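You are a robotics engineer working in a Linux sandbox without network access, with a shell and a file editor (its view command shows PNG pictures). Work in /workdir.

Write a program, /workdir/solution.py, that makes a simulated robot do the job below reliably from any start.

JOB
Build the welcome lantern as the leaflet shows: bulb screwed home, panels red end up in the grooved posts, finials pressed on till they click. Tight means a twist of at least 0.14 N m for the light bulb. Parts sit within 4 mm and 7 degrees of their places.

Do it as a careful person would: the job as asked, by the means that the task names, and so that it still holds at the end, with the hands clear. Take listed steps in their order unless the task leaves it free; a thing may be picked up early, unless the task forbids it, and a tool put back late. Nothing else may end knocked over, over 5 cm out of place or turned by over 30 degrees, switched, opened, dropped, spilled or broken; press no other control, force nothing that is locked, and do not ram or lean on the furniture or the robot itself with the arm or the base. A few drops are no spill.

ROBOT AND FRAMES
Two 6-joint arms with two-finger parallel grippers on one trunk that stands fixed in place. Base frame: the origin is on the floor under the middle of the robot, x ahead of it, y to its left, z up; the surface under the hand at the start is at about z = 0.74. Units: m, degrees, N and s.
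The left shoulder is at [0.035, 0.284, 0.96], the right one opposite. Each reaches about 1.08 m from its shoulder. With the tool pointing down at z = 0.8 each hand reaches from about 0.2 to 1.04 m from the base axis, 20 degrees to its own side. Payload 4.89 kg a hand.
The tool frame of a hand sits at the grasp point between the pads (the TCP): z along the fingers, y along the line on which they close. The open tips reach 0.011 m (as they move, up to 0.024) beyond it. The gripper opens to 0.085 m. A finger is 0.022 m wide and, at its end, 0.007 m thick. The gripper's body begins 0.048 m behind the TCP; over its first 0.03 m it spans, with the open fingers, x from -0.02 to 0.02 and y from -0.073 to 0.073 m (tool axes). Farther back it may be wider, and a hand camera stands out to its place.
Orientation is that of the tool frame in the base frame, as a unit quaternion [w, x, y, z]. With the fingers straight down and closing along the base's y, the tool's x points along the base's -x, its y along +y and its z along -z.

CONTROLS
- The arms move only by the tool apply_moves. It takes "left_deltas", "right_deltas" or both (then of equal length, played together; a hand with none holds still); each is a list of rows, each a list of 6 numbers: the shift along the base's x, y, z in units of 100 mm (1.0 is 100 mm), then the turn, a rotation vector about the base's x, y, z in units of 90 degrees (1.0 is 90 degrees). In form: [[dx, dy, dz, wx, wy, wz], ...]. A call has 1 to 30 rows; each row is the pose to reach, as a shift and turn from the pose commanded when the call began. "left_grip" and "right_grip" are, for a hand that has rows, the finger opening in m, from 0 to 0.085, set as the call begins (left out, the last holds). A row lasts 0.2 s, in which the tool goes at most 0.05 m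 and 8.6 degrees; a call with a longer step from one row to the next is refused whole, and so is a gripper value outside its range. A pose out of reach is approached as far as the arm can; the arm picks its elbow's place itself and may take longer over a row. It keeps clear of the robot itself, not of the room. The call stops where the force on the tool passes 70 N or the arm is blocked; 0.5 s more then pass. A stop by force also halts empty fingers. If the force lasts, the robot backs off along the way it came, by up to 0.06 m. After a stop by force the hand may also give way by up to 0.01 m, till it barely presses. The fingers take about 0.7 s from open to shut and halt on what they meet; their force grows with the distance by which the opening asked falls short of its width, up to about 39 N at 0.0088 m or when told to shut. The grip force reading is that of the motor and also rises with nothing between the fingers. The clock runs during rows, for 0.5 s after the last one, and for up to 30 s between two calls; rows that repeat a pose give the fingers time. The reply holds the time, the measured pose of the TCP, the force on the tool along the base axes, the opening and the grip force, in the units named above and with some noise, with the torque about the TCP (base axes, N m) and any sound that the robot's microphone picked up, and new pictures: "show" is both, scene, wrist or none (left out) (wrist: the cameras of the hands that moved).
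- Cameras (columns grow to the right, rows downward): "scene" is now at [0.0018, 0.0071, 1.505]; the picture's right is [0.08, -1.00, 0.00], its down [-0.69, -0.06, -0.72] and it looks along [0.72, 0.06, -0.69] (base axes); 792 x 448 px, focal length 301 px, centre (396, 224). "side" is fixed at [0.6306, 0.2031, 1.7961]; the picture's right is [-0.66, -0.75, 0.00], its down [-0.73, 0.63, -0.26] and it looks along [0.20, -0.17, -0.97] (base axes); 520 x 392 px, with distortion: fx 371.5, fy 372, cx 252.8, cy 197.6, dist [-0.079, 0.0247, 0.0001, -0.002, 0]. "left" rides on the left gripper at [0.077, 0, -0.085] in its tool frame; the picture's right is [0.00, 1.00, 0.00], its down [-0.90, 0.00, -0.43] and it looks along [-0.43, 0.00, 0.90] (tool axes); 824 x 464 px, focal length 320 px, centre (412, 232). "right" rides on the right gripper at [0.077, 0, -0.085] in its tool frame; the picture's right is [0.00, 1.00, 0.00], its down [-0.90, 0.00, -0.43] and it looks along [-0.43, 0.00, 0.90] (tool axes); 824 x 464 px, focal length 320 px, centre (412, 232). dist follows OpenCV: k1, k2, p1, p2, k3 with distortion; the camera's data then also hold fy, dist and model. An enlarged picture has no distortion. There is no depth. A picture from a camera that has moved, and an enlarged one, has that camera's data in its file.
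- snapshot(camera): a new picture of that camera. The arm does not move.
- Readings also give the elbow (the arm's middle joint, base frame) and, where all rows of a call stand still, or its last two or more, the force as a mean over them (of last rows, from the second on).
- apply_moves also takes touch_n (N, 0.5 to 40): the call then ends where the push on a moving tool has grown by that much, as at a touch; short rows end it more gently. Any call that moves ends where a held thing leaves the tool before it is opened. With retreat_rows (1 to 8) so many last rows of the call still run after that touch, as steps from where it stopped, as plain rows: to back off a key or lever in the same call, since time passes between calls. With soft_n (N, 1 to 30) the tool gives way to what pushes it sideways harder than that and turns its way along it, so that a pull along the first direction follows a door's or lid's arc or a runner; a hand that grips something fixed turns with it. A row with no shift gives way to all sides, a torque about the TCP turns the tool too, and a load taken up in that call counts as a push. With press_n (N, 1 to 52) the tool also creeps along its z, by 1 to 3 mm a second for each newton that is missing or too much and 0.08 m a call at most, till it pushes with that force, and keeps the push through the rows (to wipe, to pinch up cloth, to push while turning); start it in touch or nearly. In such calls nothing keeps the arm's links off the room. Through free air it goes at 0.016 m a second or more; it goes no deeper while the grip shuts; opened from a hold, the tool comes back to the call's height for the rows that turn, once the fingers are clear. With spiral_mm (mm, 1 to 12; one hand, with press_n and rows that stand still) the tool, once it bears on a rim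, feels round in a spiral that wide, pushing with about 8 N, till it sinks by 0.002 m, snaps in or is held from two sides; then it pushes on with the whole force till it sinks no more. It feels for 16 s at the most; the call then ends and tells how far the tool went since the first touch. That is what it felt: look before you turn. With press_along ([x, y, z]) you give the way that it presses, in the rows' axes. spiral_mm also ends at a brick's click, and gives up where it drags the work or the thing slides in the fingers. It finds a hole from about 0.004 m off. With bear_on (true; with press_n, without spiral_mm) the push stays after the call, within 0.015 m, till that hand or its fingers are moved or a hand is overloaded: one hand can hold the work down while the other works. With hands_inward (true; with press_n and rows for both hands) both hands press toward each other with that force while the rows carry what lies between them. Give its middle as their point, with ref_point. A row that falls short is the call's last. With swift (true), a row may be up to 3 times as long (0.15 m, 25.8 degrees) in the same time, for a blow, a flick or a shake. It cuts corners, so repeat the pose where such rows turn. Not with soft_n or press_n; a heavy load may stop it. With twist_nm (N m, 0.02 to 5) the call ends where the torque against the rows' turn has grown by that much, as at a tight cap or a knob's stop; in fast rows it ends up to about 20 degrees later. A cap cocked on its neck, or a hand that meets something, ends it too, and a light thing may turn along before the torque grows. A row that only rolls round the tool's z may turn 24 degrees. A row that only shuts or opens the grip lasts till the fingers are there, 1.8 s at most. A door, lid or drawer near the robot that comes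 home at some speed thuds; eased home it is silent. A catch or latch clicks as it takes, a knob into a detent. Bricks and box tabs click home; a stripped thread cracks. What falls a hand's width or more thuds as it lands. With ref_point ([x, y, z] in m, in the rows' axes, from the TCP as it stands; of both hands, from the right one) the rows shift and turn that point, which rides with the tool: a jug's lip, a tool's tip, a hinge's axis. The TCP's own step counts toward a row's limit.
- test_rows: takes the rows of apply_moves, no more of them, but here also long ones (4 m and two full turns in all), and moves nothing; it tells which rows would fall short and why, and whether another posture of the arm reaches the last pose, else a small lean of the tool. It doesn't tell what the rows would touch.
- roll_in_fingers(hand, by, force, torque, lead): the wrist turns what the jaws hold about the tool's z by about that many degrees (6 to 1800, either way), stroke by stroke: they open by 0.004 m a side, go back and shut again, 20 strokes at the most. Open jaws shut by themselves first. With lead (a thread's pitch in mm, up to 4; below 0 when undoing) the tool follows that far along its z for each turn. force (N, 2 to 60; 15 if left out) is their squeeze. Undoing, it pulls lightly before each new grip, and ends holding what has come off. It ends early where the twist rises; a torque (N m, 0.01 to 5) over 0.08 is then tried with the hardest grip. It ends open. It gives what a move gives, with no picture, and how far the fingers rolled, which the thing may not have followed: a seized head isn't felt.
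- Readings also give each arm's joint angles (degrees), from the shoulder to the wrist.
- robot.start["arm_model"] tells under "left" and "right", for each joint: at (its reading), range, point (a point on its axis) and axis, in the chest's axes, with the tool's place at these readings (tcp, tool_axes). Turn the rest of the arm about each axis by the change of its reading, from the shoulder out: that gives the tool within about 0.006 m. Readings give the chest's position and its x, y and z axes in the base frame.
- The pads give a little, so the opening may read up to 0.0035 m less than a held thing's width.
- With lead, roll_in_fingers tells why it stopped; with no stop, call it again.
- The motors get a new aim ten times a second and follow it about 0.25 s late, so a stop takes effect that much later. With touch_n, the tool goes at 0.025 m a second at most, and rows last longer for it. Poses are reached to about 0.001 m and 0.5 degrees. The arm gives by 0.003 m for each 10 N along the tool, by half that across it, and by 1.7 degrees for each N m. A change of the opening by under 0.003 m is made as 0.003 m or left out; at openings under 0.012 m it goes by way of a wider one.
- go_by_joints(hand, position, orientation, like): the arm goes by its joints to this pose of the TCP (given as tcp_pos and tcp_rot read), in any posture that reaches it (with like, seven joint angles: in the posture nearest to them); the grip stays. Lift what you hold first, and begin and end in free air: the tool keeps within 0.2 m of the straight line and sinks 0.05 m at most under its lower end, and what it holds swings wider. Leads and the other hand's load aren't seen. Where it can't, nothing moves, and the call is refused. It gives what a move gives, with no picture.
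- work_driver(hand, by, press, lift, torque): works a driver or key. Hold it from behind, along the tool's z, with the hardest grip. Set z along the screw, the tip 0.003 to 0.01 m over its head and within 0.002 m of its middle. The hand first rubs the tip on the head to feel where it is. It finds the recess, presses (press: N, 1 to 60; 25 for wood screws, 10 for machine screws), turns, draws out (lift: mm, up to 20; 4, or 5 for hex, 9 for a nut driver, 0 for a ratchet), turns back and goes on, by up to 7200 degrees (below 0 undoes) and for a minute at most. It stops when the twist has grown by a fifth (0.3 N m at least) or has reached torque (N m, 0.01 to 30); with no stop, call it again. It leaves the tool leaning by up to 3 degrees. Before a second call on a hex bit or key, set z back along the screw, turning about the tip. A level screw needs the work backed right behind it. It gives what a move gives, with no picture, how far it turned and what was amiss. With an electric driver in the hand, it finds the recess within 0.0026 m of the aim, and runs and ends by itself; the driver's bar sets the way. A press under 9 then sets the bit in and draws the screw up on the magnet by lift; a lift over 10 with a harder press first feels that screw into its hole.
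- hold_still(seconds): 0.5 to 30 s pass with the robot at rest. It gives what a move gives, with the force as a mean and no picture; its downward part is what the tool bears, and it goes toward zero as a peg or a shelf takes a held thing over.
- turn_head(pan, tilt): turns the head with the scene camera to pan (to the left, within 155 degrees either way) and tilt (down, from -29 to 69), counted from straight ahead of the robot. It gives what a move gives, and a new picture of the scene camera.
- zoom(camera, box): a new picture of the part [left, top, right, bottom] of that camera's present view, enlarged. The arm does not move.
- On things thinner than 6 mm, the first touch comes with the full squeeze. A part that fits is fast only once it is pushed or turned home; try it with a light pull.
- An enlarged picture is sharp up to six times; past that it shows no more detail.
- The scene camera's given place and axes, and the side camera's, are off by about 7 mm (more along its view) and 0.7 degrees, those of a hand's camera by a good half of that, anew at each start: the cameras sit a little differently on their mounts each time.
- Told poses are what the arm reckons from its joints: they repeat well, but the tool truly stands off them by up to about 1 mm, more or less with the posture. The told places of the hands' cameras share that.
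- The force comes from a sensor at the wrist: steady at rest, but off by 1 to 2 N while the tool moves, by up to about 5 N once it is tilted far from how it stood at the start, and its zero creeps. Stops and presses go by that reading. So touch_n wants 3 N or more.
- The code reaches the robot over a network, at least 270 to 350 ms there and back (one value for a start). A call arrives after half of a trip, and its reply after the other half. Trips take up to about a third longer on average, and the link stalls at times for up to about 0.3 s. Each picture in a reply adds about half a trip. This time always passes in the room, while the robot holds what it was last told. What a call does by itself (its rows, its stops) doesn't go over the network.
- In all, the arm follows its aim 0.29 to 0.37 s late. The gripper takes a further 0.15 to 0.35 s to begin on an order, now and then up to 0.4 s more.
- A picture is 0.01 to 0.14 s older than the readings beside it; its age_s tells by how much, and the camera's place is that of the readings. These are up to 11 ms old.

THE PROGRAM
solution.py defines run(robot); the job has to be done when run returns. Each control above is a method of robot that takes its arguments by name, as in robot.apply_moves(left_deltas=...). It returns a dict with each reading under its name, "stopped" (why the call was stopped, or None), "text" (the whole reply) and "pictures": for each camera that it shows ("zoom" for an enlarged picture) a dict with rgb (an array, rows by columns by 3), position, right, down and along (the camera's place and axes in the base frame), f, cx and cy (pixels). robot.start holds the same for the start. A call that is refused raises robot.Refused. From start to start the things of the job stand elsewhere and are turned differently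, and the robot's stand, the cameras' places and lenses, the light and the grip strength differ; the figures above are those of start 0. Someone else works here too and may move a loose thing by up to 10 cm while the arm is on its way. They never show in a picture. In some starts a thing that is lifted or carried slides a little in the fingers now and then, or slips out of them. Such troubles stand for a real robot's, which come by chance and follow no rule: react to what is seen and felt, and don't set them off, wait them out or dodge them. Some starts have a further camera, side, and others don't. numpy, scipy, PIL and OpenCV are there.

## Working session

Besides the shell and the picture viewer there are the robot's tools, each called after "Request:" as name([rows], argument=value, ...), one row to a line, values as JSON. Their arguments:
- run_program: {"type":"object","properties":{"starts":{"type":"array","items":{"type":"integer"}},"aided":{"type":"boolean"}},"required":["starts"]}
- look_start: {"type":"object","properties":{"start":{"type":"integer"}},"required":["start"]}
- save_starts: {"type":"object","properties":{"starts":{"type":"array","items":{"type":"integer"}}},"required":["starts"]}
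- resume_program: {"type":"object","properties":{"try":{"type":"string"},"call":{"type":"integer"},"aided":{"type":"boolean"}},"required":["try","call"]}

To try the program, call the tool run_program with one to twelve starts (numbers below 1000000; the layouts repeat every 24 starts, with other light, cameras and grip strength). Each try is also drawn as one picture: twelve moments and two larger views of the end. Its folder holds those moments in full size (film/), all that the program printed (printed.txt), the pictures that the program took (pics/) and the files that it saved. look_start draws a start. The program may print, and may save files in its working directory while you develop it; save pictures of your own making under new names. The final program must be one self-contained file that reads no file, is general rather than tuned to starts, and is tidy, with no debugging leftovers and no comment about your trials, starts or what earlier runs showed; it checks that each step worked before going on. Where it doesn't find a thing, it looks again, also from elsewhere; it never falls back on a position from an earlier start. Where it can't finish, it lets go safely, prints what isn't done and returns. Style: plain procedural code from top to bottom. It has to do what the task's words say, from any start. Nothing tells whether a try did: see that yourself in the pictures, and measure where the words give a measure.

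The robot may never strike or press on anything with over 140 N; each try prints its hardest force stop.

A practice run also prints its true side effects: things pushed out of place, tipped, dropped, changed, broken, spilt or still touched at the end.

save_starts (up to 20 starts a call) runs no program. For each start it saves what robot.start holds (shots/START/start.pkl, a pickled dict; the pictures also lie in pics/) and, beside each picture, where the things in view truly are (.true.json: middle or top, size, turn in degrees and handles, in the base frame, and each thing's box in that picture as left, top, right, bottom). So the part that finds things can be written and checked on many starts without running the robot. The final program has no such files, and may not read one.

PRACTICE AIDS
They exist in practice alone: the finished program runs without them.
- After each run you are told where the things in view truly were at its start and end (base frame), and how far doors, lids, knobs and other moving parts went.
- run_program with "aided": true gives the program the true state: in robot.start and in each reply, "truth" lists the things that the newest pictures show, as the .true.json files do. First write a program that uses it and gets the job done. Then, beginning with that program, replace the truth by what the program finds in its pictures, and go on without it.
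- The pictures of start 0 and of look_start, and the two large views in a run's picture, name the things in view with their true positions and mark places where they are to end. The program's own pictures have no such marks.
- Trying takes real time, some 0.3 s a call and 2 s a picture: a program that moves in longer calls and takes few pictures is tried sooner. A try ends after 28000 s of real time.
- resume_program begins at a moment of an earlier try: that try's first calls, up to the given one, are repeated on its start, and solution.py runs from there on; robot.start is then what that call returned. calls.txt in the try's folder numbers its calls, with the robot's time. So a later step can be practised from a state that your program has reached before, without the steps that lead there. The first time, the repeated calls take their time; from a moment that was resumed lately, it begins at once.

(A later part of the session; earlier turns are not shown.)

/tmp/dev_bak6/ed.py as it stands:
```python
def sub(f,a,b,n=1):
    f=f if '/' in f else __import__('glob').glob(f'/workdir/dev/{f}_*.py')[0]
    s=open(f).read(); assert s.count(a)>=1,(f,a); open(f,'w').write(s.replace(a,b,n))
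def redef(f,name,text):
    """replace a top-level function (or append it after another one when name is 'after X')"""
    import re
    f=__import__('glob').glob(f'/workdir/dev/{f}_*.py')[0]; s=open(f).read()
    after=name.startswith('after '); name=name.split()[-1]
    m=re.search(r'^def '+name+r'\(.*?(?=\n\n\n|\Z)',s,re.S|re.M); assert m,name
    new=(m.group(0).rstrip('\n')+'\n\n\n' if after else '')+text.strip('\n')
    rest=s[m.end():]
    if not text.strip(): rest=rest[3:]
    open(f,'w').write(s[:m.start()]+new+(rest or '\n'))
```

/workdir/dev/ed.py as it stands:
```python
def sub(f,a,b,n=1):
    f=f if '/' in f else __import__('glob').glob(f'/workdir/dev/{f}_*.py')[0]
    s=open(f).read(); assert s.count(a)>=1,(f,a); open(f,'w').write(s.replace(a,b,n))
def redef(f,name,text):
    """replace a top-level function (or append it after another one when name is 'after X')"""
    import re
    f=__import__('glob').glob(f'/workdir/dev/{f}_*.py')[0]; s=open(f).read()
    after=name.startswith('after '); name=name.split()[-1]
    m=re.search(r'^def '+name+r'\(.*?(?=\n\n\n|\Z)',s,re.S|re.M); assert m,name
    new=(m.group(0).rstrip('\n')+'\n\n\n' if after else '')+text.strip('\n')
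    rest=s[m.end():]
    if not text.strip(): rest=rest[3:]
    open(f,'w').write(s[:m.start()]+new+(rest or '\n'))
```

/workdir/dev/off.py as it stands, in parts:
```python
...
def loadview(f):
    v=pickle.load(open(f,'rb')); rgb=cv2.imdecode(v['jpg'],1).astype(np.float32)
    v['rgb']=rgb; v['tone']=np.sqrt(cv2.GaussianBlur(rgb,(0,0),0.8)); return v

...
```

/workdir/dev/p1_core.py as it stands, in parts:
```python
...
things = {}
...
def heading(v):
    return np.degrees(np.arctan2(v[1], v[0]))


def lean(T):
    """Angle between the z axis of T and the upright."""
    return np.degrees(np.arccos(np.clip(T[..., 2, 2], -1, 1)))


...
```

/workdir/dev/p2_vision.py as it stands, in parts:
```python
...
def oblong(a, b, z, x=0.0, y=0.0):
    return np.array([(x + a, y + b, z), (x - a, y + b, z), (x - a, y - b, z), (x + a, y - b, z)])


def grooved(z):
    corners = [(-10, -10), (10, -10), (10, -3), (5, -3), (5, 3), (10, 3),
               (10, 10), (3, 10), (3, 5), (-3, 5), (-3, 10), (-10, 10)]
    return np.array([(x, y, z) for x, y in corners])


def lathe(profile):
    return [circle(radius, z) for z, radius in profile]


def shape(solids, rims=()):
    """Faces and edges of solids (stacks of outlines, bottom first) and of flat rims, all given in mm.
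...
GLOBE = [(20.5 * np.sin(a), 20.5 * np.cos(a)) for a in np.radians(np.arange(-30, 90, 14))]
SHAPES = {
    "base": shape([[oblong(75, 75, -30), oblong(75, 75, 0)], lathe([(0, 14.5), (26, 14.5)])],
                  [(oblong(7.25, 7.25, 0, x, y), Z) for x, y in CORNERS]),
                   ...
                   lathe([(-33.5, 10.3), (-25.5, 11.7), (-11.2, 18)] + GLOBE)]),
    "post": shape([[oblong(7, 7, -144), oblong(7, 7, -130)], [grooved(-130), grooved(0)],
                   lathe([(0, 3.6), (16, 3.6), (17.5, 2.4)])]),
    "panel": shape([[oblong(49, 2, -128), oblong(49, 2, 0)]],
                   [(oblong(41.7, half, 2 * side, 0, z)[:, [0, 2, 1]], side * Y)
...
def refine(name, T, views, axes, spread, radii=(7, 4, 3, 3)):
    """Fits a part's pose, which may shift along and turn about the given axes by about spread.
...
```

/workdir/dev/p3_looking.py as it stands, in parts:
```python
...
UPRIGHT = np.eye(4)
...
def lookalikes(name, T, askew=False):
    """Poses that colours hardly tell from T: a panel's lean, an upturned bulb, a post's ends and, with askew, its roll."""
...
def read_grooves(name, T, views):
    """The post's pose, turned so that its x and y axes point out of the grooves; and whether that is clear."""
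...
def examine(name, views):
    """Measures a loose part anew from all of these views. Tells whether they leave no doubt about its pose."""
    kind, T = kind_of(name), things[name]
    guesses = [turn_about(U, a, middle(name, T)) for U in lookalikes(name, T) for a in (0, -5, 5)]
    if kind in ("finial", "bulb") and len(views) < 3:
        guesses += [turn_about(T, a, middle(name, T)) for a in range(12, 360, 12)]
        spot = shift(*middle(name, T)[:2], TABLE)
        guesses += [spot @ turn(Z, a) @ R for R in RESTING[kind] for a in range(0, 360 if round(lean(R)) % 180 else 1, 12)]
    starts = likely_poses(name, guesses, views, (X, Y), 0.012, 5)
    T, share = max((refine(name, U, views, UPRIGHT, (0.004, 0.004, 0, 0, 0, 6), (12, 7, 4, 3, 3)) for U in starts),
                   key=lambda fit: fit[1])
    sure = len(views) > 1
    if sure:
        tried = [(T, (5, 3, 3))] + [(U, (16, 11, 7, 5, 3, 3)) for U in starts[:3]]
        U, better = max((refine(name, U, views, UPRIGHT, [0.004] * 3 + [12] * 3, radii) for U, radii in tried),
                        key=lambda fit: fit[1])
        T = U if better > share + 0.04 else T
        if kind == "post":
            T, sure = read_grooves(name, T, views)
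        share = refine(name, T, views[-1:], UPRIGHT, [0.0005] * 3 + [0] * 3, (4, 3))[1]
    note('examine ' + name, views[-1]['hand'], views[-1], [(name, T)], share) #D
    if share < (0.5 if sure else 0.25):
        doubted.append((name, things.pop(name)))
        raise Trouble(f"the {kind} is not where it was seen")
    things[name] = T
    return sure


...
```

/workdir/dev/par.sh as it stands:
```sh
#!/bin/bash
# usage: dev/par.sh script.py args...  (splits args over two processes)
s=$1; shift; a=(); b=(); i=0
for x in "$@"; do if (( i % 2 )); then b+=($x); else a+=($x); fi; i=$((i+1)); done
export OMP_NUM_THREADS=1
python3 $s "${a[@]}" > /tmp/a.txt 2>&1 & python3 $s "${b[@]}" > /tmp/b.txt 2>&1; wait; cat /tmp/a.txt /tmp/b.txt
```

Request:
run_program(starts=[168,169,170,171,172,173,174,175,176,177,178,179])

```text
start 168: the program ran to its end; ended at 1902 s after 747 calls; force stops 0; side effects: none; picture: runs/039_start168/film.png
truly, at the start (base frame, m): lantern base middle [0.751, -0.001, 0.768], turned -118.0 degrees; brass ring middle [0.634, -0.237, 0.747], turned -141.0 degrees; grooved post middle [0.871, 0.448, 0.828], turned -89.0 degrees; silk panel middle [0.863, -0.199, 0.809], turned -2.0 degrees; grooved post middle [0.872, 0.398, 0.828], turned 1.0 degrees; silk panel middle [0.861, -0.249, 0.809], turned -2.0 degrees; grooved post middle [0.873, 0.348, 0.828], turned -89.0 degrees; silk panel middle [0.859, -0.298, 0.809], turned -2.0 degrees; grooved post middle [0.874, 0.298, 0.828], turned 91.0 degrees; silk panel middle [0.857, -0.343, 0.809], turned -2.0 degrees; top frame middle [0.695, 0.281, 0.758], turned -96.0 degrees; light bulb middle [0.933, 0.158, 0.756], turned 88.0 degrees; brass finial middle [0.726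, 0.149, 0.749], turned -85.0 degrees; brass finial middle [1.037, 0.008, 0.749], turned 134.0 degrees; brass finial middle [0.651, -0.135, 0.749], turned -126.0 degrees; brass finial middle [0.64, -0.329, 0.749], turned -75.0 degrees
truly, at the end (base frame, m): lantern base middle [0.71, 0.0, 0.768], turned -120.0 degrees; brass ring middle [0.71, 0.001, 0.777], turned -148.0 degrees; grooved post middle [0.635, -0.02, 0.836], turned -30.0 degrees; silk panel middle [0.662, 0.027, 0.834], turned 60.0 degrees; grooved post middle [0.785, 0.021, 0.836], turned 150.0 degrees; silk panel middle [0.757, -0.026, 0.834], turned 60.0 degrees; grooved post middle [0.689, 0.075, 0.836], turned -120.0 degrees; silk panel middle [0.683, -0.047, 0.834], turned -30.0 degrees; grooved post middle [0.73, -0.075, 0.836], turned 61.0 degrees; silk panel middle [0.737, 0.048, 0.834], turned -29.0 degrees; top frame middle [0.71, 0.001, 0.904], turned -120.0 degrees; light bulb middle [0.71, 0.0, 0.815], turned 14.0 degrees; brass finial middle [0.689, 0.075, 0.921], turned 118.0 degrees; brass finial middle [0.635, -0.02, 0.921], turned 1.0 degrees; brass finial middle [0.785, 0.021, 0.921], turned -75.0 degrees; brass finial middle [0.73, -0.074, 0.921], turned -166.0 degrees
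post 3: the post slipped out of the fingers
panel 1: the panel slipped out of the fingers
The lantern is built.

start 169: the program ran to its end; ended at 1634 s after 659 calls; force stops 0; side effects: none; picture: runs/039_start169/film.png
truly, at the start (base frame, m): lantern base middle [0.868, 0.059, 0.768], turned -9.0 degrees; brass ring middle [0.676, 0.111, 0.747], turned 85.0 degrees; grooved post middle [0.952, 0.393, 0.828], turned -114.0 degrees; silk panel middle [0.894, -0.173, 0.809], turned 9.0 degrees; grooved post middle [0.932, 0.347, 0.828], turned -24.0 degrees; silk panel middle [0.902, -0.222, 0.809], turned 9.0 degrees; grooved post middle [0.911, 0.301, 0.828], turned -114.0 degrees; silk panel middle [0.909, -0.272, 0.809], turned 9.0 degrees; grooved post middle [0.891, 0.256, 0.828], turned 66.0 degrees; silk panel middle [0.916, -0.316, 0.809], turned 9.0 degrees; top frame middle [0.713, 0.256, 0.758], turned -84.0 degrees; light bulb middle [0.718, -0.02, 0.756], turned -147.0 degrees; brass finial middle [0.758, -0.218, 0.749], turned -74.0 degrees; brass finial middle [0.612, -0.099, 0.749], turned 18.0 degrees; brass finial middle [0.616, -0.236, 0.752], turned -110.0 degrees; brass finial middle [0.778, -0.279, 0.749], turned 76.0 degrees
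truly, at the end (base frame, m): lantern base middle [0.71, 0.0, 0.768], turned -10.0 degrees; brass ring middle [0.711, 0.0, 0.777], turned 44.0 degrees; grooved post middle [0.647, -0.044, 0.836], turned -10.0 degrees; silk panel middle [0.701, -0.054, 0.834], turned -10.0 degrees; grooved post middle [0.666, 0.064, 0.836], turned -100.0 degrees; silk panel middle [0.657, 0.009, 0.834], turned 80.0 degrees; grooved post middle [0.774, 0.045, 0.836], turned 171.0 degrees; silk panel middle [0.764, -0.009, 0.834], turned 80.0 degrees; grooved post middle [0.755, -0.063, 0.836], turned 80.0 degrees; silk panel middle [0.72, 0.055, 0.834], turned -10.0 degrees; top frame middle [0.711, 0.001, 0.904], turned -100.0 degrees; light bulb middle [0.71, 0.0, 0.815], turned 33.0 degrees; brass finial middle [0.647, -0.044, 0.921], turned -161.0 degrees; brass finial middle [0.666, 0.064, 0.921], turned -29.0 degrees; brass finial middle [0.774, 0.045, 0.921], turned 3.0 degrees; brass finial middle [0.755, -0.063, 0.921], turned -158.0 degrees
finial 4: the finial slipped out of the fingers
The lantern is built.

start 170: the program ran to its end; ended at 1599 s after 618 calls; force stops 0; side effects: none; picture: runs/039_start170/film.png
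truly, at the start (base frame, m): lantern base middle [0.849, 0.062, 0.768], turned -171.0 degrees; brass ring middle [0.825, 0.29, 0.747], turned 91.0 degrees; grooved post middle [0.926, 0.452, 0.828], turned -93.0 degrees; silk panel middle [0.853, -0.148, 0.809], turned 1.0 degrees; grooved post middle [0.923, 0.402, 0.828], turned -3.0 degrees; silk panel middle [0.855, -0.198, 0.809], turned 1.0 degrees; grooved post middle [0.921, 0.352, 0.828], turned -93.0 degrees; silk panel middle [0.856, -0.248, 0.809], turned 1.0 degrees; grooved post middle [0.918, 0.302, 0.828], turned 87.0 degrees; silk panel middle [0.857, -0.293, 0.809], turned 1.0 degrees; top frame middle [0.703, 0.362, 0.758], turned -87.0 degrees; light bulb middle [0.755, 0.238, 0.756], turned 44.0 degrees; brass finial middle [0.789, -0.076, 0.749], turned 0.0 degrees; brass finial middle [0.97, -0.059, 0.749], turned 3.0 degrees; brass finial middle [0.667, -0.207, 0.752], turned -73.0 degrees; brass finial middle [0.752, -0.222, 0.749], turned 58.0 degrees
truly, at the end (base frame, m): lantern base middle [0.71, 0.001, 0.768], turned -173.0 degrees; brass ring middle [0.71, 0.001, 0.777], turned 42.0 degrees; grooved post middle [0.662, -0.06, 0.836], turned 7.0 degrees; silk panel middle [0.717, -0.054, 0.834], turned 7.0 degrees; grooved post middle [0.771, -0.047, 0.836], turned 97.0 degrees; silk panel middle [0.704, 0.056, 0.834], turned 7.0 degrees; grooved post middle [0.758, 0.062, 0.836], turned -173.0 degrees; silk panel middle [0.764, 0.008, 0.834], turned 97.0 degrees; grooved post middle [0.649, 0.048, 0.836], turned -82.0 degrees; silk panel middle [0.656, -0.006, 0.834], turned 97.0 degrees; top frame middle [0.71, 0.001, 0.904], turned -83.0 degrees; light bulb middle [0.71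, 0.001, 0.815], turned 155.0 degrees; brass finial middle [0.662, -0.06, 0.921], turned -147.0 degrees; brass finial middle [0.649, 0.048, 0.921], turned 164.0 degrees; brass finial middle [0.77, -0.047, 0.921], turned -55.0 degrees; brass finial middle [0.758, 0.062, 0.921], turned -159.0 degrees
The lantern is built.

start 171: the program ran to its end; ended at 1594 s after 608 calls; force stops 0; side effects: none; picture: runs/039_start171/film.png
truly, at the start (base frame, m): lantern base middle [0.839, 0.019, 0.768], turned 170.0 degrees; brass ring middle [0.706, -0.079, 0.747], turned -104.0 degrees; grooved post middle [0.878, 0.36, 0.828], turned -87.0 degrees; silk panel middle [0.93, -0.25, 0.809], turned 8.0 degrees; grooved post middle [0.881, 0.31, 0.828], turned 3.0 degrees; silk panel middle [0.937, -0.299, 0.809], turned 8.0 degrees; grooved post middle [0.884, 0.26, 0.828], turned -87.0 degrees; silk panel middle [0.944, -0.349, 0.809], turned 8.0 degrees; grooved post middle [0.886, 0.211, 0.828], turned 93.0 degrees; silk panel middle [0.95, -0.393, 0.809], turned 8.0 degrees; top frame middle [0.724, 0.235, 0.758], turned -104.0 degrees; light bulb middle [0.966, 0.157, 0.756], turned -159.0 degrees; brass finial middle [0.868, -0.123, 0.749], turned 61.0 degrees; brass finial middle [0.998, -0.129, 0.749], turned 3.0 degrees; brass finial middle [0.696, -0.213, 0.752], turned -90.0 degrees; brass finial middle [0.67, -0.395, 0.749], turned -37.0 degrees
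truly, at the end (base frame, m): lantern base middle [0.709, 0.0, 0.768], turned 168.0 degrees; brass ring middle [0.709, -0.001, 0.777], turned -160.0 degrees; grooved post middle [0.644, -0.042, 0.836], turned -11.0 degrees; silk panel middle [0.698, -0.053, 0.834], turned -12.0 degrees; grooved post middle [0.774, 0.042, 0.836], turned 167.0 degrees; silk panel middle [0.654, 0.012, 0.834], turned 78.0 degrees; grooved post middle [0.667, 0.065, 0.836], turned -102.0 degrees; silk panel middle [0.721, 0.053, 0.834], turned -13.0 degrees; grooved post middle [0.751, -0.065, 0.836], turned 78.0 degrees; silk panel middle [0.762, -0.012, 0.834], turned 78.0 degrees; top frame middle [0.709, 0.0, 0.904], turned -102.0 degrees; light bulb middle [0.709, 0.0, 0.815], turned 63.0 degrees; brass finial middle [0.644, -0.042, 0.921], turned -147.0 degrees; brass finial middle [0.751, -0.065, 0.921], turned -58.0 degrees; brass finial middle [0.667, 0.065, 0.921], turned -60.0 degrees; brass finial middle [0.774, 0.042, 0.921], turned -164.0 degrees
The lantern is built.

start 172: the program ran to its end; ended at 1887 s after 728 calls; force stops 0; side effects: none; picture: runs/039_start172/film.png
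truly, at the start (base frame, m): lantern base middle [0.814, -0.089, 0.768], turned -73.0 degrees; brass ring middle [0.677, -0.294, 0.747], turned 33.0 degrees; grooved post middle [0.862, 0.286, 0.828], turned -90.0 degrees; silk panel middle [0.943, -0.307, 0.809], turned -22.0 degrees; grooved post middle [0.862, 0.236, 0.828], turned 0.0 degrees; silk panel middle [0.924, -0.354, 0.809], turned -22.0 degrees; grooved post middle [0.862, 0.186, 0.828], turned -90.0 degrees; silk panel middle [0.905, -0.4, 0.809], turned -22.0 degrees; grooved post middle [0.862, 0.136, 0.828], turned 90.0 degrees; silk panel middle [0.888, -0.441, 0.809], turned -22.0 degrees; top frame middle [0.672, 0.142, 0.758], turned -95.0 degrees; light bulb middle [0.981, 0.132, 0.756], turned -16.0 degrees; brass finial middle [0.745, -0.231, 0.749], turned -61.0 degrees; brass finial middle [0.666, -0.068, 0.749], turned -42.0 degrees; brass finial middle [0.69, -0.236, 0.752], turned -91.0 degrees; brass finial middle [0.632, -0.448, 0.749], turned 174.0 degrees
truly, at the end (base frame, m): lantern base middle [0.71, -0.06, 0.768], turned -75.0 degrees; brass ring middle [0.71, -0.06, 0.777], turned 21.0 degrees; grooved post middle [0.777, -0.099, 0.836], turned 106.0 degrees; silk panel middle [0.657, -0.075, 0.834], turned 105.0 degrees; grooved post middle [0.748, 0.007, 0.836], turned -166.0 degrees; silk panel middle [0.724, -0.113, 0.834], turned 15.0 degrees; grooved post middle [0.642, -0.022, 0.836], turned -74.0 degrees; silk panel middle [0.695, -0.007, 0.834], turned 16.0 degrees; grooved post middle [0.671, -0.128, 0.836], turned 16.0 degrees; silk panel middle [0.762, -0.046, 0.834], turned 105.0 degrees; top frame middle [0.71, -0.06, 0.904], turned -75.0 degrees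; light bulb middle [0.71, -0.06, 0.815], turned 144.0 degrees; brass finial middle [0.671, -0.128, 0.921], turned -48.0 degrees; brass finial middle [0.642, -0.022, 0.921], turned 3.0 degrees; brass finial middle [0.777, -0.099, 0.921], turned -76.0 degrees; brass finial middle [0.748, 0.007, 0.921], turned -157.0 degrees
post 1: the post slipped out of the fingers
post 1: the post has moved
frame: the frame slipped out of the fingers
The lantern is built.

start 173: the program ran to its end; ended at 1543 s after 597 calls; force stops 0; side effects: none; picture: runs/039_start173/film.png
truly, at the start (base frame, m): lantern base middle [0.718, 0.118, 0.768], turned -84.0 degrees; brass ring middle [0.607, 0.375, 0.747], turned 5.0 degrees; grooved post middle [0.904, 0.436, 0.828], turned -84.0 degrees; silk panel middle [0.889, -0.069, 0.809], turned -12.0 degrees; grooved post middle [0.91, 0.386, 0.828], turned 6.0 degrees; silk panel middle [0.878, -0.118, 0.809], turned -12.0 degrees; grooved post middle [0.915, 0.336, 0.828], turned -84.0 degrees; silk panel middle [0.868, -0.167, 0.809], turned -12.0 degrees; grooved post middle [0.92, 0.286, 0.828], turned 96.0 degrees; silk panel middle [0.858, -0.21, 0.809], turned -12.0 degrees; top frame middle [0.759, 0.327, 0.758], turned -76.0 degrees; light bulb middle [0.889, 0.059, 0.756], turned -43.0 degrees; brass finial middle [0.904, 0.162, 0.749], turned -101.0 degrees; brass finial middle [0.99, 0.132, 0.749], turned -75.0 degrees; brass finial middle [0.674, -0.041, 0.749], turned 157.0 degrees; brass finial middle [0.783, -0.32, 0.749], turned -10.0 degrees
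truly, at the end (base frame, m): lantern base middle [0.711, -0.001, 0.768], turned -84.0 degrees; brass ring middle [0.711, -0.001, 0.777], turned -5.0 degrees; grooved post middle [0.771, -0.049, 0.836], turned 96.0 degrees; silk panel middle [0.716, -0.055, 0.834], turned 6.0 degrees; grooved post middle [0.651, 0.048, 0.836], turned -85.0 degrees; silk panel middle [0.656, -0.006, 0.834], turned 96.0 degrees; grooved post middle [0.76, 0.06, 0.836], turned -175.0 degrees; silk panel middle [0.705, 0.054, 0.834], turned 6.0 degrees; grooved post middle [0.662, -0.061, 0.836], turned 6.0 degrees; silk panel middle [0.765, 0.005, 0.834], turned 96.0 degrees; top frame middle [0.711, 0.0, 0.904], turned -84.0 degrees; light bulb middle [0.711, -0.001, 0.815], turned 135.0 degrees; brass finial middle [0.651, 0.048, 0.921], turned 155.0 degrees; brass finial middle [0.771, -0.049, 0.921], turned 157.0 degrees; brass finial middle [0.76, 0.059, 0.921], turned -173.0 degrees; brass finial middle [0.662, -0.061, 0.921], turned -38.0 degrees
The lantern is built.

start 174: the program ran to its end; ended at 1883 s after 734 calls; force stops 0; side effects: none; picture: runs/039_start174/film.png
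truly, at the start (base frame, m): lantern base middle [0.893, -0.014, 0.768], turned 148.0 degrees; brass ring middle [0.734, -0.095, 0.747], turned -12.0 degrees; grooved post middle [0.908, 0.452, 0.828], turned -96.0 degrees; silk panel middle [0.944, -0.213, 0.809], turned -40.0 degrees; grooved post middle [0.903, 0.402, 0.828], turned -6.0 degrees; silk panel middle [0.912, -0.252, 0.809], turned -40.0 degrees; grooved post middle [0.898, 0.352, 0.828], turned -96.0 degrees; silk panel middle [0.88, -0.29, 0.809], turned -40.0 degrees; grooved post middle [0.892, 0.302, 0.828], turned 84.0 degrees; silk panel middle [0.851, -0.324, 0.809], turned -40.0 degrees; top frame middle [0.725, 0.209, 0.758], turned -88.0 degrees; light bulb middle [0.956, 0.275, 0.762], turned 15.0 degrees; brass finial middle [0.702, 0.053, 0.749], turned 68.0 degrees; brass finial middle [0.611, -0.006, 0.749], turned -63.0 degrees; brass finial middle [0.642, -0.249, 0.752], turned -62.0 degrees; brass finial middle [0.712, -0.397, 0.749], turned -155.0 degrees
truly, at the end (base frame, m): lantern base middle [0.709, 0.0, 0.768], turned 147.0 degrees; brass ring middle [0.709, 0.0, 0.777], turned -18.0 degrees; grooved post middle [0.725, -0.075, 0.836], turned 58.0 degrees; silk panel middle [0.755, -0.029, 0.834], turned 57.0 degrees; grooved post middle [0.785, 0.017, 0.836], turned 147.0 degrees; silk panel middle [0.739, 0.046, 0.834], turned -33.0 degrees; grooved post middle [0.693, 0.077, 0.836], turned -123.0 degrees; silk panel middle [0.663, 0.031, 0.834], turned 57.0 degrees; grooved post middle [0.633, -0.016, 0.836], turned -33.0 degrees; silk panel middle [0.679, -0.046, 0.834], turned -33.0 degrees; top frame middle [0.709, 0.001, 0.904], turned -123.0 degrees;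 light bulb middle [0.709, 0.0, 0.815], turned 121.0 degrees; brass finial middle [0.725, -0.075, 0.921], turned 176.0 degrees; brass finial middle [0.633, -0.016, 0.921], turned -1.0 degrees; brass finial middle [0.693, 0.077, 0.921], turned 16.0 degrees; brass finial middle [0.785, 0.017, 0.921], turned -153.0 degrees
base: the finial slipped out of the fingers
bulb: the fingers did not close on the bulb
The lantern is built.

start 175: the program ran to its end; ended at 1600 s after 610 calls; force stops 0; side effects: none; picture: runs/039_start175/film.png
truly, at the start (base frame, m): lantern base middle [0.814, -0.088, 0.768], turned 111.0 degrees; brass ring middle [0.682, -0.231, 0.747], turned 75.0 degrees; grooved post middle [0.958, 0.327, 0.828], turned -94.0 degrees; silk panel middle [0.924, -0.279, 0.809], turned -13.0 degrees; grooved post middle [0.955, 0.277, 0.828], turned -4.0 degrees; silk panel middle [0.913, -0.328, 0.809], turned -13.0 degrees; grooved post middle [0.951, 0.227, 0.828], turned -94.0 degrees; silk panel middle [0.902, -0.377, 0.809], turned -13.0 degrees; grooved post middle [0.948, 0.178, 0.828], turned 86.0 degrees; silk panel middle [0.892, -0.42, 0.809], turned -13.0 degrees; top frame middle [0.69, 0.23, 0.758], turned -63.0 degrees; light bulb middle [0.67, 0.056, 0.756], turned -57.0 degrees; brass finial middle [0.775, -0.221, 0.749], turned 123.0 degrees; brass finial middle [0.955, -0.035, 0.749], turned 165.0 degrees; brass finial middle [0.621, -0.215, 0.752], turned -59.0 degrees; brass finial middle [0.748, -0.357, 0.749], turned 0.0 degrees
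truly, at the end (base frame, m): lantern base middle [0.709, 0.0, 0.768], turned 104.0 degrees; brass ring middle [0.709, 0.0, 0.777], turned 83.0 degrees; grooved post middle [0.643, 0.04, 0.836], turned -75.0 degrees; silk panel middle [0.656, -0.014, 0.834], turned 104.0 degrees; grooved post middle [0.776, -0.04, 0.836], turned 104.0 degrees; silk panel middle [0.696, 0.054, 0.834], turned 15.0 degrees; grooved post middle [0.749, 0.067, 0.836], turned -166.0 degrees; silk panel middle [0.722, -0.053, 0.834], turned 15.0 degrees; grooved post middle [0.67, -0.067, 0.836], turned 14.0 degrees; silk panel middle [0.762, 0.014, 0.834], turned 104.0 degrees; top frame middle [0.71, 0.001, 0.904], turned -76.0 degrees; light bulb middle [0.709, 0.0, 0.815], turned -179.0 degrees; brass finial middle [0.643, 0.04, 0.921], turned 150.0 degrees; brass finial middle [0.67, -0.067, 0.921], turned -95.0 degrees; brass finial middle [0.776, -0.04, 0.921], turned -47.0 degrees; brass finial middle [0.749, 0.067, 0.921], turned -61.0 degrees
The lantern is built.

start 176: the program ran to its end; ended at 1949 s after 738 calls; force stops 0; side effects: none; picture: runs/039_start176/film.png
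truly, at the start (base frame, m): lantern base middle [0.874, 0.068, 0.768], turned -100.0 degrees; brass ring middle [0.845, -0.128, 0.747], turned -66.0 degrees; grooved post middle [0.908, 0.422, 0.828], turned -85.0 degrees; silk panel middle [0.888, -0.232, 0.809], turned 17.0 degrees; grooved post middle [0.912, 0.372, 0.828], turned 5.0 degrees; silk panel middle [0.902, -0.28, 0.809], turned 17.0 degrees; grooved post middle [0.916, 0.323, 0.828], turned -85.0 degrees; silk panel middle [0.917, -0.328, 0.809], turned 17.0 degrees; grooved post middle [0.921, 0.273, 0.828], turned 95.0 degrees; silk panel middle [0.929, -0.371, 0.809], turned 17.0 degrees; top frame middle [0.692, 0.278, 0.758], turned -117.0 degrees; light bulb middle [0.679, 0.105, 0.756], turned 20.0 degrees; brass finial middle [0.766, -0.159, 0.749], turned -25.0 degrees; brass finial middle [0.646, -0.041, 0.749], turned 47.0 degrees; brass finial middle [0.778, -0.253, 0.749], turned -12.0 degrees; brass finial middle [0.788, -0.406, 0.749], turned -74.0 degrees
truly, at the end (base frame, m): lantern base middle [0.711, 0.0, 0.768], turned -107.0 degrees; brass ring middle [0.711, -0.001, 0.777], turned -33.0 degrees; grooved post middle [0.642, -0.036, 0.836], turned -17.0 degrees; silk panel middle [0.695, -0.052, 0.834], turned -17.0 degrees; grooved post middle [0.746, -0.068, 0.836], turned 73.0 degrees; silk panel middle [0.726, 0.052, 0.834], turned -18.0 degrees; grooved post middle [0.779, 0.036, 0.836], turned 163.0 degrees; silk panel middle [0.658, 0.017, 0.834], turned 73.0 degrees; grooved post middle [0.674, 0.069, 0.836], turned -108.0 degrees; silk panel middle [0.762, -0.016, 0.834], turned 73.0 degrees; top frame middle [0.711, 0.0, 0.904], turned -107.0 degrees; light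 bulb middle [0.711, 0.0, 0.815], turned 44.0 degrees; brass finial middle [0.642, -0.036, 0.921], turned -19.0 degrees; brass finial middle [0.746, -0.068, 0.921], turned 44.0 degrees; brass finial middle [0.779, 0.036, 0.921], turned -153.0 degrees; brass finial middle [0.674, 0.069, 0.921], turned -137.0 degrees
panel 4: the panel slipped out of the fingers
The lantern is built.

start 177: the program ran to its end; ended at 1484 s after 604 calls; force stops 0; side effects: none; picture: runs/039_start177/film.png
truly, at the start (base frame, m): lantern base middle [0.844, -0.065, 0.768], turned -102.0 degrees; brass ring middle [0.635, -0.26, 0.747], turned -80.0 degrees; grooved post middle [0.88, 0.35, 0.828], turned -92.0 degrees; silk panel middle [0.863, -0.263, 0.809], turned 0.0 degrees; grooved post middle [0.878, 0.3, 0.828], turned -2.0 degrees; silk panel middle [0.864, -0.313, 0.809], turned 0.0 degrees; grooved post middle [0.876, 0.25, 0.828], turned -92.0 degrees; silk panel middle [0.864, -0.363, 0.809], turned 0.0 degrees; grooved post middle [0.874, 0.2, 0.828], turned 88.0 degrees; silk panel middle [0.864, -0.407, 0.809], turned 0.0 degrees; top frame middle [0.702, 0.204, 0.758], turned -106.0 degrees; light bulb middle [1.003, 0.096, 0.756], turned 78.0 degrees; brass finial middle [0.928, -0.183, 0.749], turned 84.0 degrees; brass finial middle [0.7, -0.13, 0.749], turned -161.0 degrees; brass finial middle [0.705, -0.345, 0.749], turned -165.0 degrees; brass finial middle [0.748, -0.389, 0.749], turned -100.0 degrees
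truly, at the end (base frame, m): lantern base middle [0.71, -0.011, 0.768], turned -98.0 degrees; brass ring middle [0.71, -0.01, 0.777], turned -87.0 degrees; grooved post middle [0.648, -0.057, 0.836], turned -9.0 degrees; silk panel middle [0.702, -0.064, 0.834], turned -8.0 degrees; grooved post middle [0.757, -0.073, 0.836], turned 81.0 degrees; silk panel middle [0.656, -0.003, 0.834], turned 82.0 degrees; grooved post middle [0.773, 0.036, 0.836], turned 171.0 degrees; silk panel middle [0.718, 0.044, 0.834], turned -9.0 degrees; grooved post middle [0.664, 0.052, 0.836], turned -98.0 degrees; silk panel middle [0.765, -0.019, 0.834], turned 81.0 degrees; top frame middle [0.71, -0.01, 0.904], turned -99.0 degrees; light bulb middle [0.71, -0.011, 0.815], turned -177.0 degrees; brass finial middle [0.757, -0.073, 0.921], turned -158.0 degrees; brass finial middle [0.648, -0.057, 0.921], turned -116.0 degrees; brass finial middle [0.664, 0.052, 0.921], turned -146.0 degrees; brass finial middle [0.773, 0.036, 0.921], turned -158.0 degrees
The lantern is built.

start 178: the program ran to its end; ended at 1510 s after 603 calls; force stops 0; side effects: none; picture: runs/039_start178/film.png
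truly, at the start (base frame, m): lantern base middle [0.809, -0.04, 0.768], turned 32.0 degrees; brass ring middle [0.787, -0.195, 0.747], turned -36.0 degrees; grooved post middle [0.89, 0.316, 0.828], turned -83.0 degrees; silk panel middle [0.899, -0.291, 0.809], turned -1.0 degrees; grooved post middle [0.897, 0.266, 0.828], turned 7.0 degrees; silk panel middle [0.898, -0.341, 0.809], turned -1.0 degrees; grooved post middle [0.903, 0.216, 0.828], turned -83.0 degrees; silk panel middle [0.897, -0.391, 0.809], turned -1.0 degrees; grooved post middle [0.909, 0.167, 0.828], turned 97.0 degrees; silk panel middle [0.896, -0.436, 0.809], turned -1.0 degrees; top frame middle [0.695, 0.173, 0.758], turned -98.0 degrees; light bulb middle [0.988, 0.041, 0.756], turned 79.0 degrees; brass finial middle [0.667, -0.014, 0.749], turned 76.0 degrees; brass finial middle [0.704, -0.228, 0.749], turned 139.0 degrees; brass finial middle [0.678, -0.291, 0.749], turned 38.0 degrees; brass finial middle [0.723, -0.508, 0.749], turned -94.0 degrees
truly, at the end (base frame, m): lantern base middle [0.711, -0.031, 0.768], turned 37.0 degrees; brass ring middle [0.71, -0.031, 0.777], turned -54.0 degrees; grooved post middle [0.699, -0.107, 0.836], turned 37.0 degrees; silk panel middle [0.744, -0.075, 0.834], turned 36.0 degrees; grooved post middle [0.722, 0.046, 0.836], turned -144.0 degrees; silk panel middle [0.678, 0.014, 0.834], turned 36.0 degrees; grooved post middle [0.788, -0.042, 0.836], turned 127.0 degrees; silk panel middle [0.666, -0.064, 0.834], turned -53.0 degrees; grooved post middle [0.634, -0.019, 0.836], turned -54.0 degrees; silk panel middle [0.755, 0.002, 0.834], turned -53.0 degrees; top frame middle [0.711, -0.031, 0.904], turned -143.0 degrees; light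 bulb middle [0.711, -0.031, 0.815], turned -168.0 degrees; brass finial middle [0.722, 0.046, 0.921], turned -173.0 degrees; brass finial middle [0.634, -0.019, 0.921], turned 170.0 degrees; brass finial middle [0.699, -0.107, 0.921], turned -160.0 degrees; brass finial middle [0.788, -0.042, 0.921], turned -158.0 degrees
The lantern is built.

start 179: the program ran to its end; ended at 1650 s after 631 calls; force stops 0; side effects: none; picture: runs/039_start179/film.png
truly, at the start (base frame, m): lantern base middle [0.859, 0.147, 0.768], turned -151.0 degrees; brass ring middle [0.896, -0.006, 0.747], turned 103.0 degrees; grooved post middle [0.925, 0.523, 0.828], turned -107.0 degrees; silk panel middle [0.874, -0.099, 0.809], turned -4.0 degrees; grooved post middle [0.91, 0.475, 0.828], turned -17.0 degrees; silk panel middle [0.87, -0.148, 0.809], turned -4.0 degrees; grooved post middle [0.895, 0.427, 0.828], turned -107.0 degrees; silk panel middle [0.867, -0.198, 0.809], turned -4.0 degrees; grooved post middle [0.88, 0.38, 0.828], turned 73.0 degrees; silk panel middle [0.864, -0.243, 0.809], turned -4.0 degrees; top frame middle [0.708, 0.419, 0.758], turned -67.0 degrees; light bulb middle [0.669, 0.203, 0.756], turned -124.0 degrees; brass finial middle [0.606, 0.003, 0.749], turned 151.0 degrees; brass finial middle [0.715, 0.035, 0.749], turned -53.0 degrees; brass finial middle [0.705, -0.14, 0.749], turned 178.0 degrees; brass finial middle [1.006, -0.302, 0.749], turned -112.0 degrees
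truly, at the end (base frame, m): lantern base middle [0.71, 0.0, 0.768], turned -154.0 degrees; brass ring middle [0.708, -0.002, 0.777], turned 92.0 degrees; grooved post middle [0.784, -0.025, 0.836], turned 115.0 degrees; silk panel middle [0.76, 0.024, 0.834], turned 116.0 degrees; grooved post middle [0.637, 0.025, 0.836], turned -64.0 degrees; silk panel middle [0.735, -0.05, 0.834], turned 26.0 degrees; grooved post middle [0.735, 0.073, 0.836], turned -154.0 degrees; silk panel middle [0.66, -0.025, 0.834], turned -64.0 degrees; grooved post middle [0.685, -0.074, 0.836], turned 26.0 degrees; silk panel middle [0.686, 0.049, 0.834], turned 26.0 degrees; top frame middle [0.71, 0.0, 0.904], turned -155.0 degrees; light bulb middle [0.71, 0.0, 0.815], turned 178.0 degrees; brass finial middle [0.637, 0.025, 0.921], turned 152.0 degrees; brass finial middle [0.784, -0.025, 0.921], turned 176.0 degrees; brass finial middle [0.685, -0.074, 0.921], turned -160.0 degrees; brass finial middle [0.735, 0.073, 0.921], turned 43.0 degrees
finial 3: the finial is not where it was seen
The lantern is built.
```

```bash
cd /workdir; F="cand \|still there\|found finial\|seated\|grooves"; grep -v "$F" runs/039_start174/log.txt | grep -B7 -A12 "did not close" | cut -c1-150;  echo; grep -v "$F" runs/039_start172/log.txt | grep -B7 -A12 "has moved" | cut -c1-150; python3 /tmp/sl.py | grep " 03[89] "; grep -h "SLIP" runs/03[89]*/log.txt; grep -h "out of reach" runs/03[89]*/log.txt | cut -c1-250 | head
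```

```text
 39 t 505 examine bulb left (0.967 0.267 0.760) yaw -23 lean 72>-23 share 0.64 
 40 t 512 examine bulb left (0.968 0.268 0.760) yaw 152 lean 100>-28 share 0.77 
 41 t 516 examine bulb left (0.968 0.268 0.760) yaw -177 lean 100>-28 share 0.73 
 42 t 524 examine bulb left (0.968 0.268 0.761) yaw -178 lean 101>-28 share 0.74 
   grip bulb left (0.966 0.269 0.772) yaw 152 lean 8>152 [0.0009 0.1361]
   touched [-0.0005  0.0007 -0.0431] [0.4 0.1 1.4]
   closed on bulb 0.0611 0.0 [0.4 0.1 1.4] off [-0.0005  0.0007 -0.0431]
TROUBLE bulb the fingers did not close on the bulb
STATE 196 542.8
===== search 542.8
  found bulb (0.970 0.270 0.760) yaw -48 lean 72>-48 merit 0.69 
===== bulb 586.4
 49 t 599 examine bulb left (0.968 0.268 0.760) yaw 152 lean 100>-28 share 0.75 
 50 t 604 examine bulb left (0.967 0.268 0.760) yaw 124 lean 100>-28 share 0.72 
 51 t 611 examine bulb left (0.968 0.268 0.760) yaw 152 lean 100>-28 share 0.82 
 52 t 616 examine bulb left (0.967 0.267 0.760) yaw 152 lean 100>-28 share 0.63 
 53 t 623 examine bulb left (0.968 0.268 0.760) yaw 152 lean 100>-28 share 0.77 
   grip bulb left (0.967 0.270 0.772) yaw 122 lean 8>122 [0.0014 0.1376]
   closed on bulb 0.0429 34.9 [-0.1 -0.3  0.9] off [-0.0004  0.0005 -0.0006]
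   set down bulb (0.740 0.420 0.760) yaw 109 lean 72>150 left 0.0008

===== search 542.9
  found post 1 (0.798 0.220 0.750) yaw 145 lean 90>-35 score 1.67 
===== post 1 586.3
 43 t 602 examine post 1 left (0.692 0.293 0.750) yaw 145 lean 90>145 share 0.77 
 44 t 608 examine post 1 left (0.798 0.219 0.750) yaw 55 lean 90>-35 share 0.68 
 45 t 615 examine post 1 left (0.692 0.293 0.750) yaw 43 lean 90>145 share 0.79 
   grip post 1 left (0.753 0.250 0.770) yaw -35 lean 23>-35 [0.0147 0.0434]
TROUBLE post 1 the post has moved
STATE 197 626.5
===== search 626.5
===== post 1 669.5
 52 t 679 examine post 1 left (0.692 0.292 0.750) yaw 43 lean 90>145 share 0.78 
 53 t 685 examine post 1 left (0.692 0.293 0.750) yaw 43 lean 90>145 share 0.76 
 54 t 689 examine post 1 left (0.692 0.293 0.750) yaw 43 lean 90>145 share 0.70 
   grip post 1 left (0.701 0.287 0.768) yaw -35 lean 45>145 [0.0004 0.1381]
   closed on post 1 0.02 35.7 [-2.   0.3  1.8] off [-0.0001 -0.0005 -0.0003]
 58 t 720 held post 1 right (0.777 -0.097 0.927) yaw 106 lean 0>-25 share 0.80 
    in-hand [-0.7  0.3 -0.3] [ 0.3 -0.3 -0.3] base [-0.9 -0. ] cam [-1.2 -0.3 -0.1] share 0.85
   lowered post 1 left -0.0002 [-2.  -0.6  1.9] side [ 0.5 -0.2 -0.2]
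===== post 2 737.9
bulb S 038 70 [0.805 0.143 0.8  ] h 50 ([-2, -62], np.float64(0.76))
finial S 039 174 [0.696 0.085 0.799] h 49 ([39, -11], np.float64(0.75))
finial S 038 71 [ 0.712 -0.306  0.811] h 61 ([-71, -74], np.float64(0.75))
finial S 039 169 [ 0.879 -0.042  0.958] h 208 ([-140, 190], np.float64(0.75))
SLIP panel 2 at (0.814 -0.191 0.902) yaw 0 lean 3>-87 after 2.1 s
SLIP frame at (0.719 0.075 0.974) yaw 83 lean 0>-4 after 6.0 s
SLIP base at (0.727 0.005 0.798) yaw 17 lean 0>117 after 4.0 s
SLIP bulb at (0.805 0.143 0.800) yaw 161 lean 72>130 after 4.7 s
SLIP finial 2 at (0.712 -0.306 0.811) yaw -105 lean 81>-153 after 3.4 s
SLIP post 3 at (0.828 0.115 0.947) yaw 153 lean 1>-122 after 8.4 s
SLIP panel 1 at (0.862 -0.201 0.903) yaw 178 lean 3>-86 after 2.0 s
SLIP finial 4 at (0.879 -0.042 0.958) yaw 57 lean 0>31 after 7.1 s
SLIP post 1 at (0.767 0.081 1.020) yaw -39 lean 1>-73 after 6.2 s
SLIP frame at (0.672 0.142 0.895) yaw 176 lean 0>16 after 4.0 s
SLIP finial 2 at (0.696 0.085 0.799) yaw 138 lean 84>137 after 4.4 s
SLIP panel 4 at (0.797 -0.035 1.059) yaw 70 lean 0>-156 after 6.0 s
(0.785 0.025 0.925) yaw -116 lean 8>66 (0.557 0.037 1.032) yaw -9 lean 44>169       > ['right hand out of reach, approached as far as the arm can: row 23 (row 23: the arm would meet the other arm; short by 0.009 m and 1.0 degrees)']
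(0.784 0.024 0.908) yaw -117 lean 7>68 (0.557 0.037 1.032) yaw -9 lean 44>169       > ['left hand out of reach, approached as far as the arm can: row 11 (row 11: the arm would meet the other arm; short by 0.004 m and 0.0 degrees)']
(0.420 0.580 1.100) yaw 0 lean 0>90 (0.799 -0.383 0.815) yaw -50 lean 60>-50       > ['right hand out of reach, approached as far as the arm can: row 7 (row 7: joint 3 at its end (1 is at the shoulder); short by 0.008 m and 0.0 degrees)']
(0.764 -0.054 0.925) yaw -90 lean 7>91 (0.525 0.025 1.061) yaw -8 lean 44>172       > ['right hand out of reach, approached as far as the arm can: row 28 (row 28: the arm would meet the other arm; short by 0.013 m and 0.0 degrees)']
(0.765 -0.054 0.919) yaw -90 lean 8>91 (0.525 0.025 1.061) yaw -8 lean 44>172       > ['left hand out of reach, approached as far as the arm can: row 5 (row 5: the arm would meet the other arm; short by 0.004 m and 0.0 degrees)']
(0.785 0.017 0.924) yaw -123 lean 0>73 (0.551 0.026 1.036) yaw -11 lean 44>169       > ['right hand out of reach, approached as far as the arm can: row 23 (row 23: the arm would meet the other arm; short by 0.007 m and 0.0 degrees)']
(0.785 0.017 0.912) yaw -123 lean 0>152 (0.551 0.026 1.036) yaw -11 lean 44>169       > ['left hand out of reach, approached as far as the arm can: row 8 (row 8: the arm would meet the other arm; short by 0.004 m and 0.0 degrees)']
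```

```bash
cd /workdir && python3 - <<'E'
exec(open('dev/ed.py').read())
sub('p2','''    "post": shape([[oblong(7, 7, -144), oblong(7, 7, -130)], [grooved(-130), grooved(0)],
                   lathe([(0, 3.6), (16, 3.6), (17.5, 2.4)])]),
''','''    "post": shape(POST_ENDS + [[grooved(-130), grooved(0)]]),
    "post ends": shape(POST_ENDS),
''')
sub('p2','''SHAPES = {
''','''POST_ENDS = [[oblong(7, 7, -144), oblong(7, 7, -130)], lathe([(0, 3.6), (16, 3.6), (17.5, 2.4)])]
SHAPES = {
''')
redef('p3','after lookalikes','''
def read_ends(name, T, views):
    """The post's pose, turned end for end if its tenon and pin fit the pictures better that way."""
    def share(U):
        cameras = [dict(view, around=dict(view["around"], **{name: U})) for view in views]
        return refine("post ends", U, cameras, UPRIGHT, [0.0005] * 3 + [0] * 3, (4, 3))[1]

    if lean(T) > 10: log('      ends', [round(share(U), 2) for U in lookalikes(name, T)]) #D
    return max(lookalikes(name, T), key=share)
''')
sub('p3','T, sure = read_grooves(name, T, views)','T, sure = read_grooves(name, read_ends(name, T, views), views)')
E
cat > dev/t31.py <<'E'
# replay examine on lying posts
exec(open('/workdir/dev/off.py').read())
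import re
for run in sys.argv[1:]:
    seq=[]; seqs=[]
    for l in open(f'runs/{run}/log.txt'):
        m=re.match(r' *(\d+) t *\d+ examine (post \d) (\w+) .* lean (\d+)>',l)
        if m and int(m[4])>10:
            if seq and (seq[-1][2]!=m[3] or seq[-1][0]!=int(m[1])-1): seqs.append(seq); seq=[]
            seq.append((int(m[1]),m[2],m[3]))
        elif l.startswith('=====') and seq: seqs.append(seq); seq=[]
    for seq in seqs:
        vs=[loadview(glob.glob(f'runs/{run}/v{k:03d}_*')[0]) for k,_,_ in seq]; name=seq[0][1]
        things.clear(); things.update(vs[0]['around']); out=[]
        def log(*a):
            if 'ends' in a[0]: out.append('%.2f/%.2f'%tuple(a[1]))
        def note(*a): pass
        for n in range(2,len(vs)+1):
            try: examine(name,vs[:n]); out.append('>%d'%heading(things[name][:3,2]))
            except Trouble: out.append('lost'); break
        print(run[:3],run[9:],seq[0][0],' '.join(out),flush=True)
E
dev/par.sh dev/t31.py $(grep -lE "examine post.* lean ([2-9][0-9]|1[0-9][0-9])>" runs/0{24,25,3?}_*/log.txt | cut -d/ -f2)
```

```text
024 73 105 
024 73 112 
024 73 127 
024 73 134 
024 73 141 
024 73 148 
024 73 155 
024 73 162 
024 75 74 
024 75 81 
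024 75 88 
024 75 104 
024 75 111 
024 75 118 
024 75 125 
024 75 132 
024 75 139 
024 75 146 
024 78 77 
024 78 92 
024 78 108 
024 78 115 
024 78 122 
024 78 165 
024 78 172 
024 78 179 
024 78 194 
024 78 201 0.39/0.27 lost
024 78 209 
024 78 216 
024 78 223 
024 78 230 
024 78 237 
024 78 244 
024 78 251 
024 78 258 
024 78 265 
024 78 272 0.36/0.24 lost
024 78 280 0.25/0.20 lost
024 81 52 0.32/0.10 lost
024 81 60 0.30/0.18 lost
024 81 68 0.19/0.19 lost
024 81 85 0.34/0.11 lost
024 81 93 0.21/0.19 >109
024 81 176 
024 81 191 
024 81 198 0.20/0.17 lost
024 81 206 
024 81 213 
024 81 220 
024 81 227 
024 81 234 
024 81 241 0.38/0.15 >104
024 81 249 
024 81 256 
024 81 263 0.28/0.21 lost
024 81 279 
024 81 286 
024 81 293 
024 81 300 
025 100 97 0.32/0.32 >43
025 100 105 0.32/0.19 >-144
025 100 113 0.46/0.20 lost
025 100 121 
025 100 128 0.35/0.35 lost
025 100 142 
037 39 73 0.29/0.70 >141 0.66/0.23 >141
037 39 82 0.80/0.32 >164 0.65/0.26 >164
037 39 118 0.74/0.31 >-54 0.70/0.28 >-55 0.72/0.26 >-55 0.69/0.29 >-55
037 39 123 0.76/0.26 >164 0.65/0.25 >164
037 41 63 0.74/0.24 >-100 0.72/0.27 >-100
037 44 91 0.24/0.82 >169 0.82/0.21 >169 0.80/0.28 >169 0.81/0.24 >169
037 44 96 0.33/0.70 >-8 0.72/0.26 >-8
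037 44 105 0.61/0.33 >-8 0.67/0.37 >-8
037 46 73 0.74/0.27 >-164 0.79/0.31 >-164 0.79/0.28 >-164
037 46 83 0.71/0.29 >-165 0.76/0.25 >-165 0.74/0.28 >-165
037 46 93 0.74/0.26 >-164 0.60/0.18 lost
037 46 102 0.75/0.27 >-166 0.76/0.27 >-167
039 168 63 0.76/0.28 >23 0.75/0.20 >23 0.75/0.32 >23 0.75/0.27 >23
039 168 68 0.76/0.28 >-176 0.68/0.19 >-176
024 74 43 0.63/0.23 >-151 0.71/0.21 >-151
024 74 69 0.35/0.14 lost
024 74 77 0.46/0.23 >-175
024 74 102 0.44/0.21 lost
024 74 117 
024 74 133 0.23/0.24 lost
024 74 141 0.25/0.36 lost
024 74 149 0.32/0.30 lost
024 74 157 0.18/0.18 >-62
024 76 93 0.78/0.33 >-15 0.68/0.30 >-15 0.70/0.29 >-15 0.73/0.31 >-15
024 76 98 0.76/0.33 >173 0.77/0.27 >173
024 80 54 0.17/0.08 lost
024 80 62 0.29/0.13 lost
024 80 70 0.43/0.11 lost
024 80 87 0.75/0.20 >-169 0.71/0.18 >-169
024 80 105 
024 80 112 
024 80 119 
024 80 126 
024 80 133 
024 80 140 
024 80 147 
024 83 61 0.67/0.23 >-30 0.70/0.23 >-30
024 83 122 
024 83 129 
024 83 136 
024 83 143 
024 83 150 
024 83 157 
024 83 164 
024 83 171 
024 83 178 
024 83 185 
024 83 192 
031 124 43 0.74/0.27 >175 0.78/0.30 >175 0.74/0.28 >175
031 124 53 0.77/0.31 >176 0.73/0.31 >176 0.73/0.34 >176 0.71/0.34 >176
031 124 64 0.63/0.21 >170 0.59/0.18 >170 0.62/0.19 >170 0.65/0.23 >170
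031 124 102 0.53/0.19 >168 0.66/0.23 >168
037 40 96 0.79/0.25 >81 0.79/0.32 >81
037 43 55 0.31/0.58 >117 0.66/0.28 >117
037 43 70 0.73/0.26 >-83 0.65/0.29 >-83
037 43 79 0.67/0.20 >-83 0.72/0.24 >-83
037 45 59 0.81/0.09 >-5 0.79/0.15 >-5 0.75/0.09 >-5 0.77/0.12 >-5
037 45 64 0.60/0.23 >170 0.67/0.21 >170
037 45 82 0.76/0.16 >-116 0.70/0.23 >-116
037 47 63 0.16/0.72 >153 0.74/0.16 >153
037 47 78 0.80/0.27 >122
037 47 80 0.75/0.27 >122 0.71/0.33 >122
037 47 83 0.78/0.34 >-171 0.83/0.27 >-171
037 47 101 0.75/0.21 >-171 0.80/0.19 >-172
039 172 43 0.21/0.54 >145 0.66/0.23 >145
039 172 52 0.79/0.26 >145 0.80/0.23 >145
```

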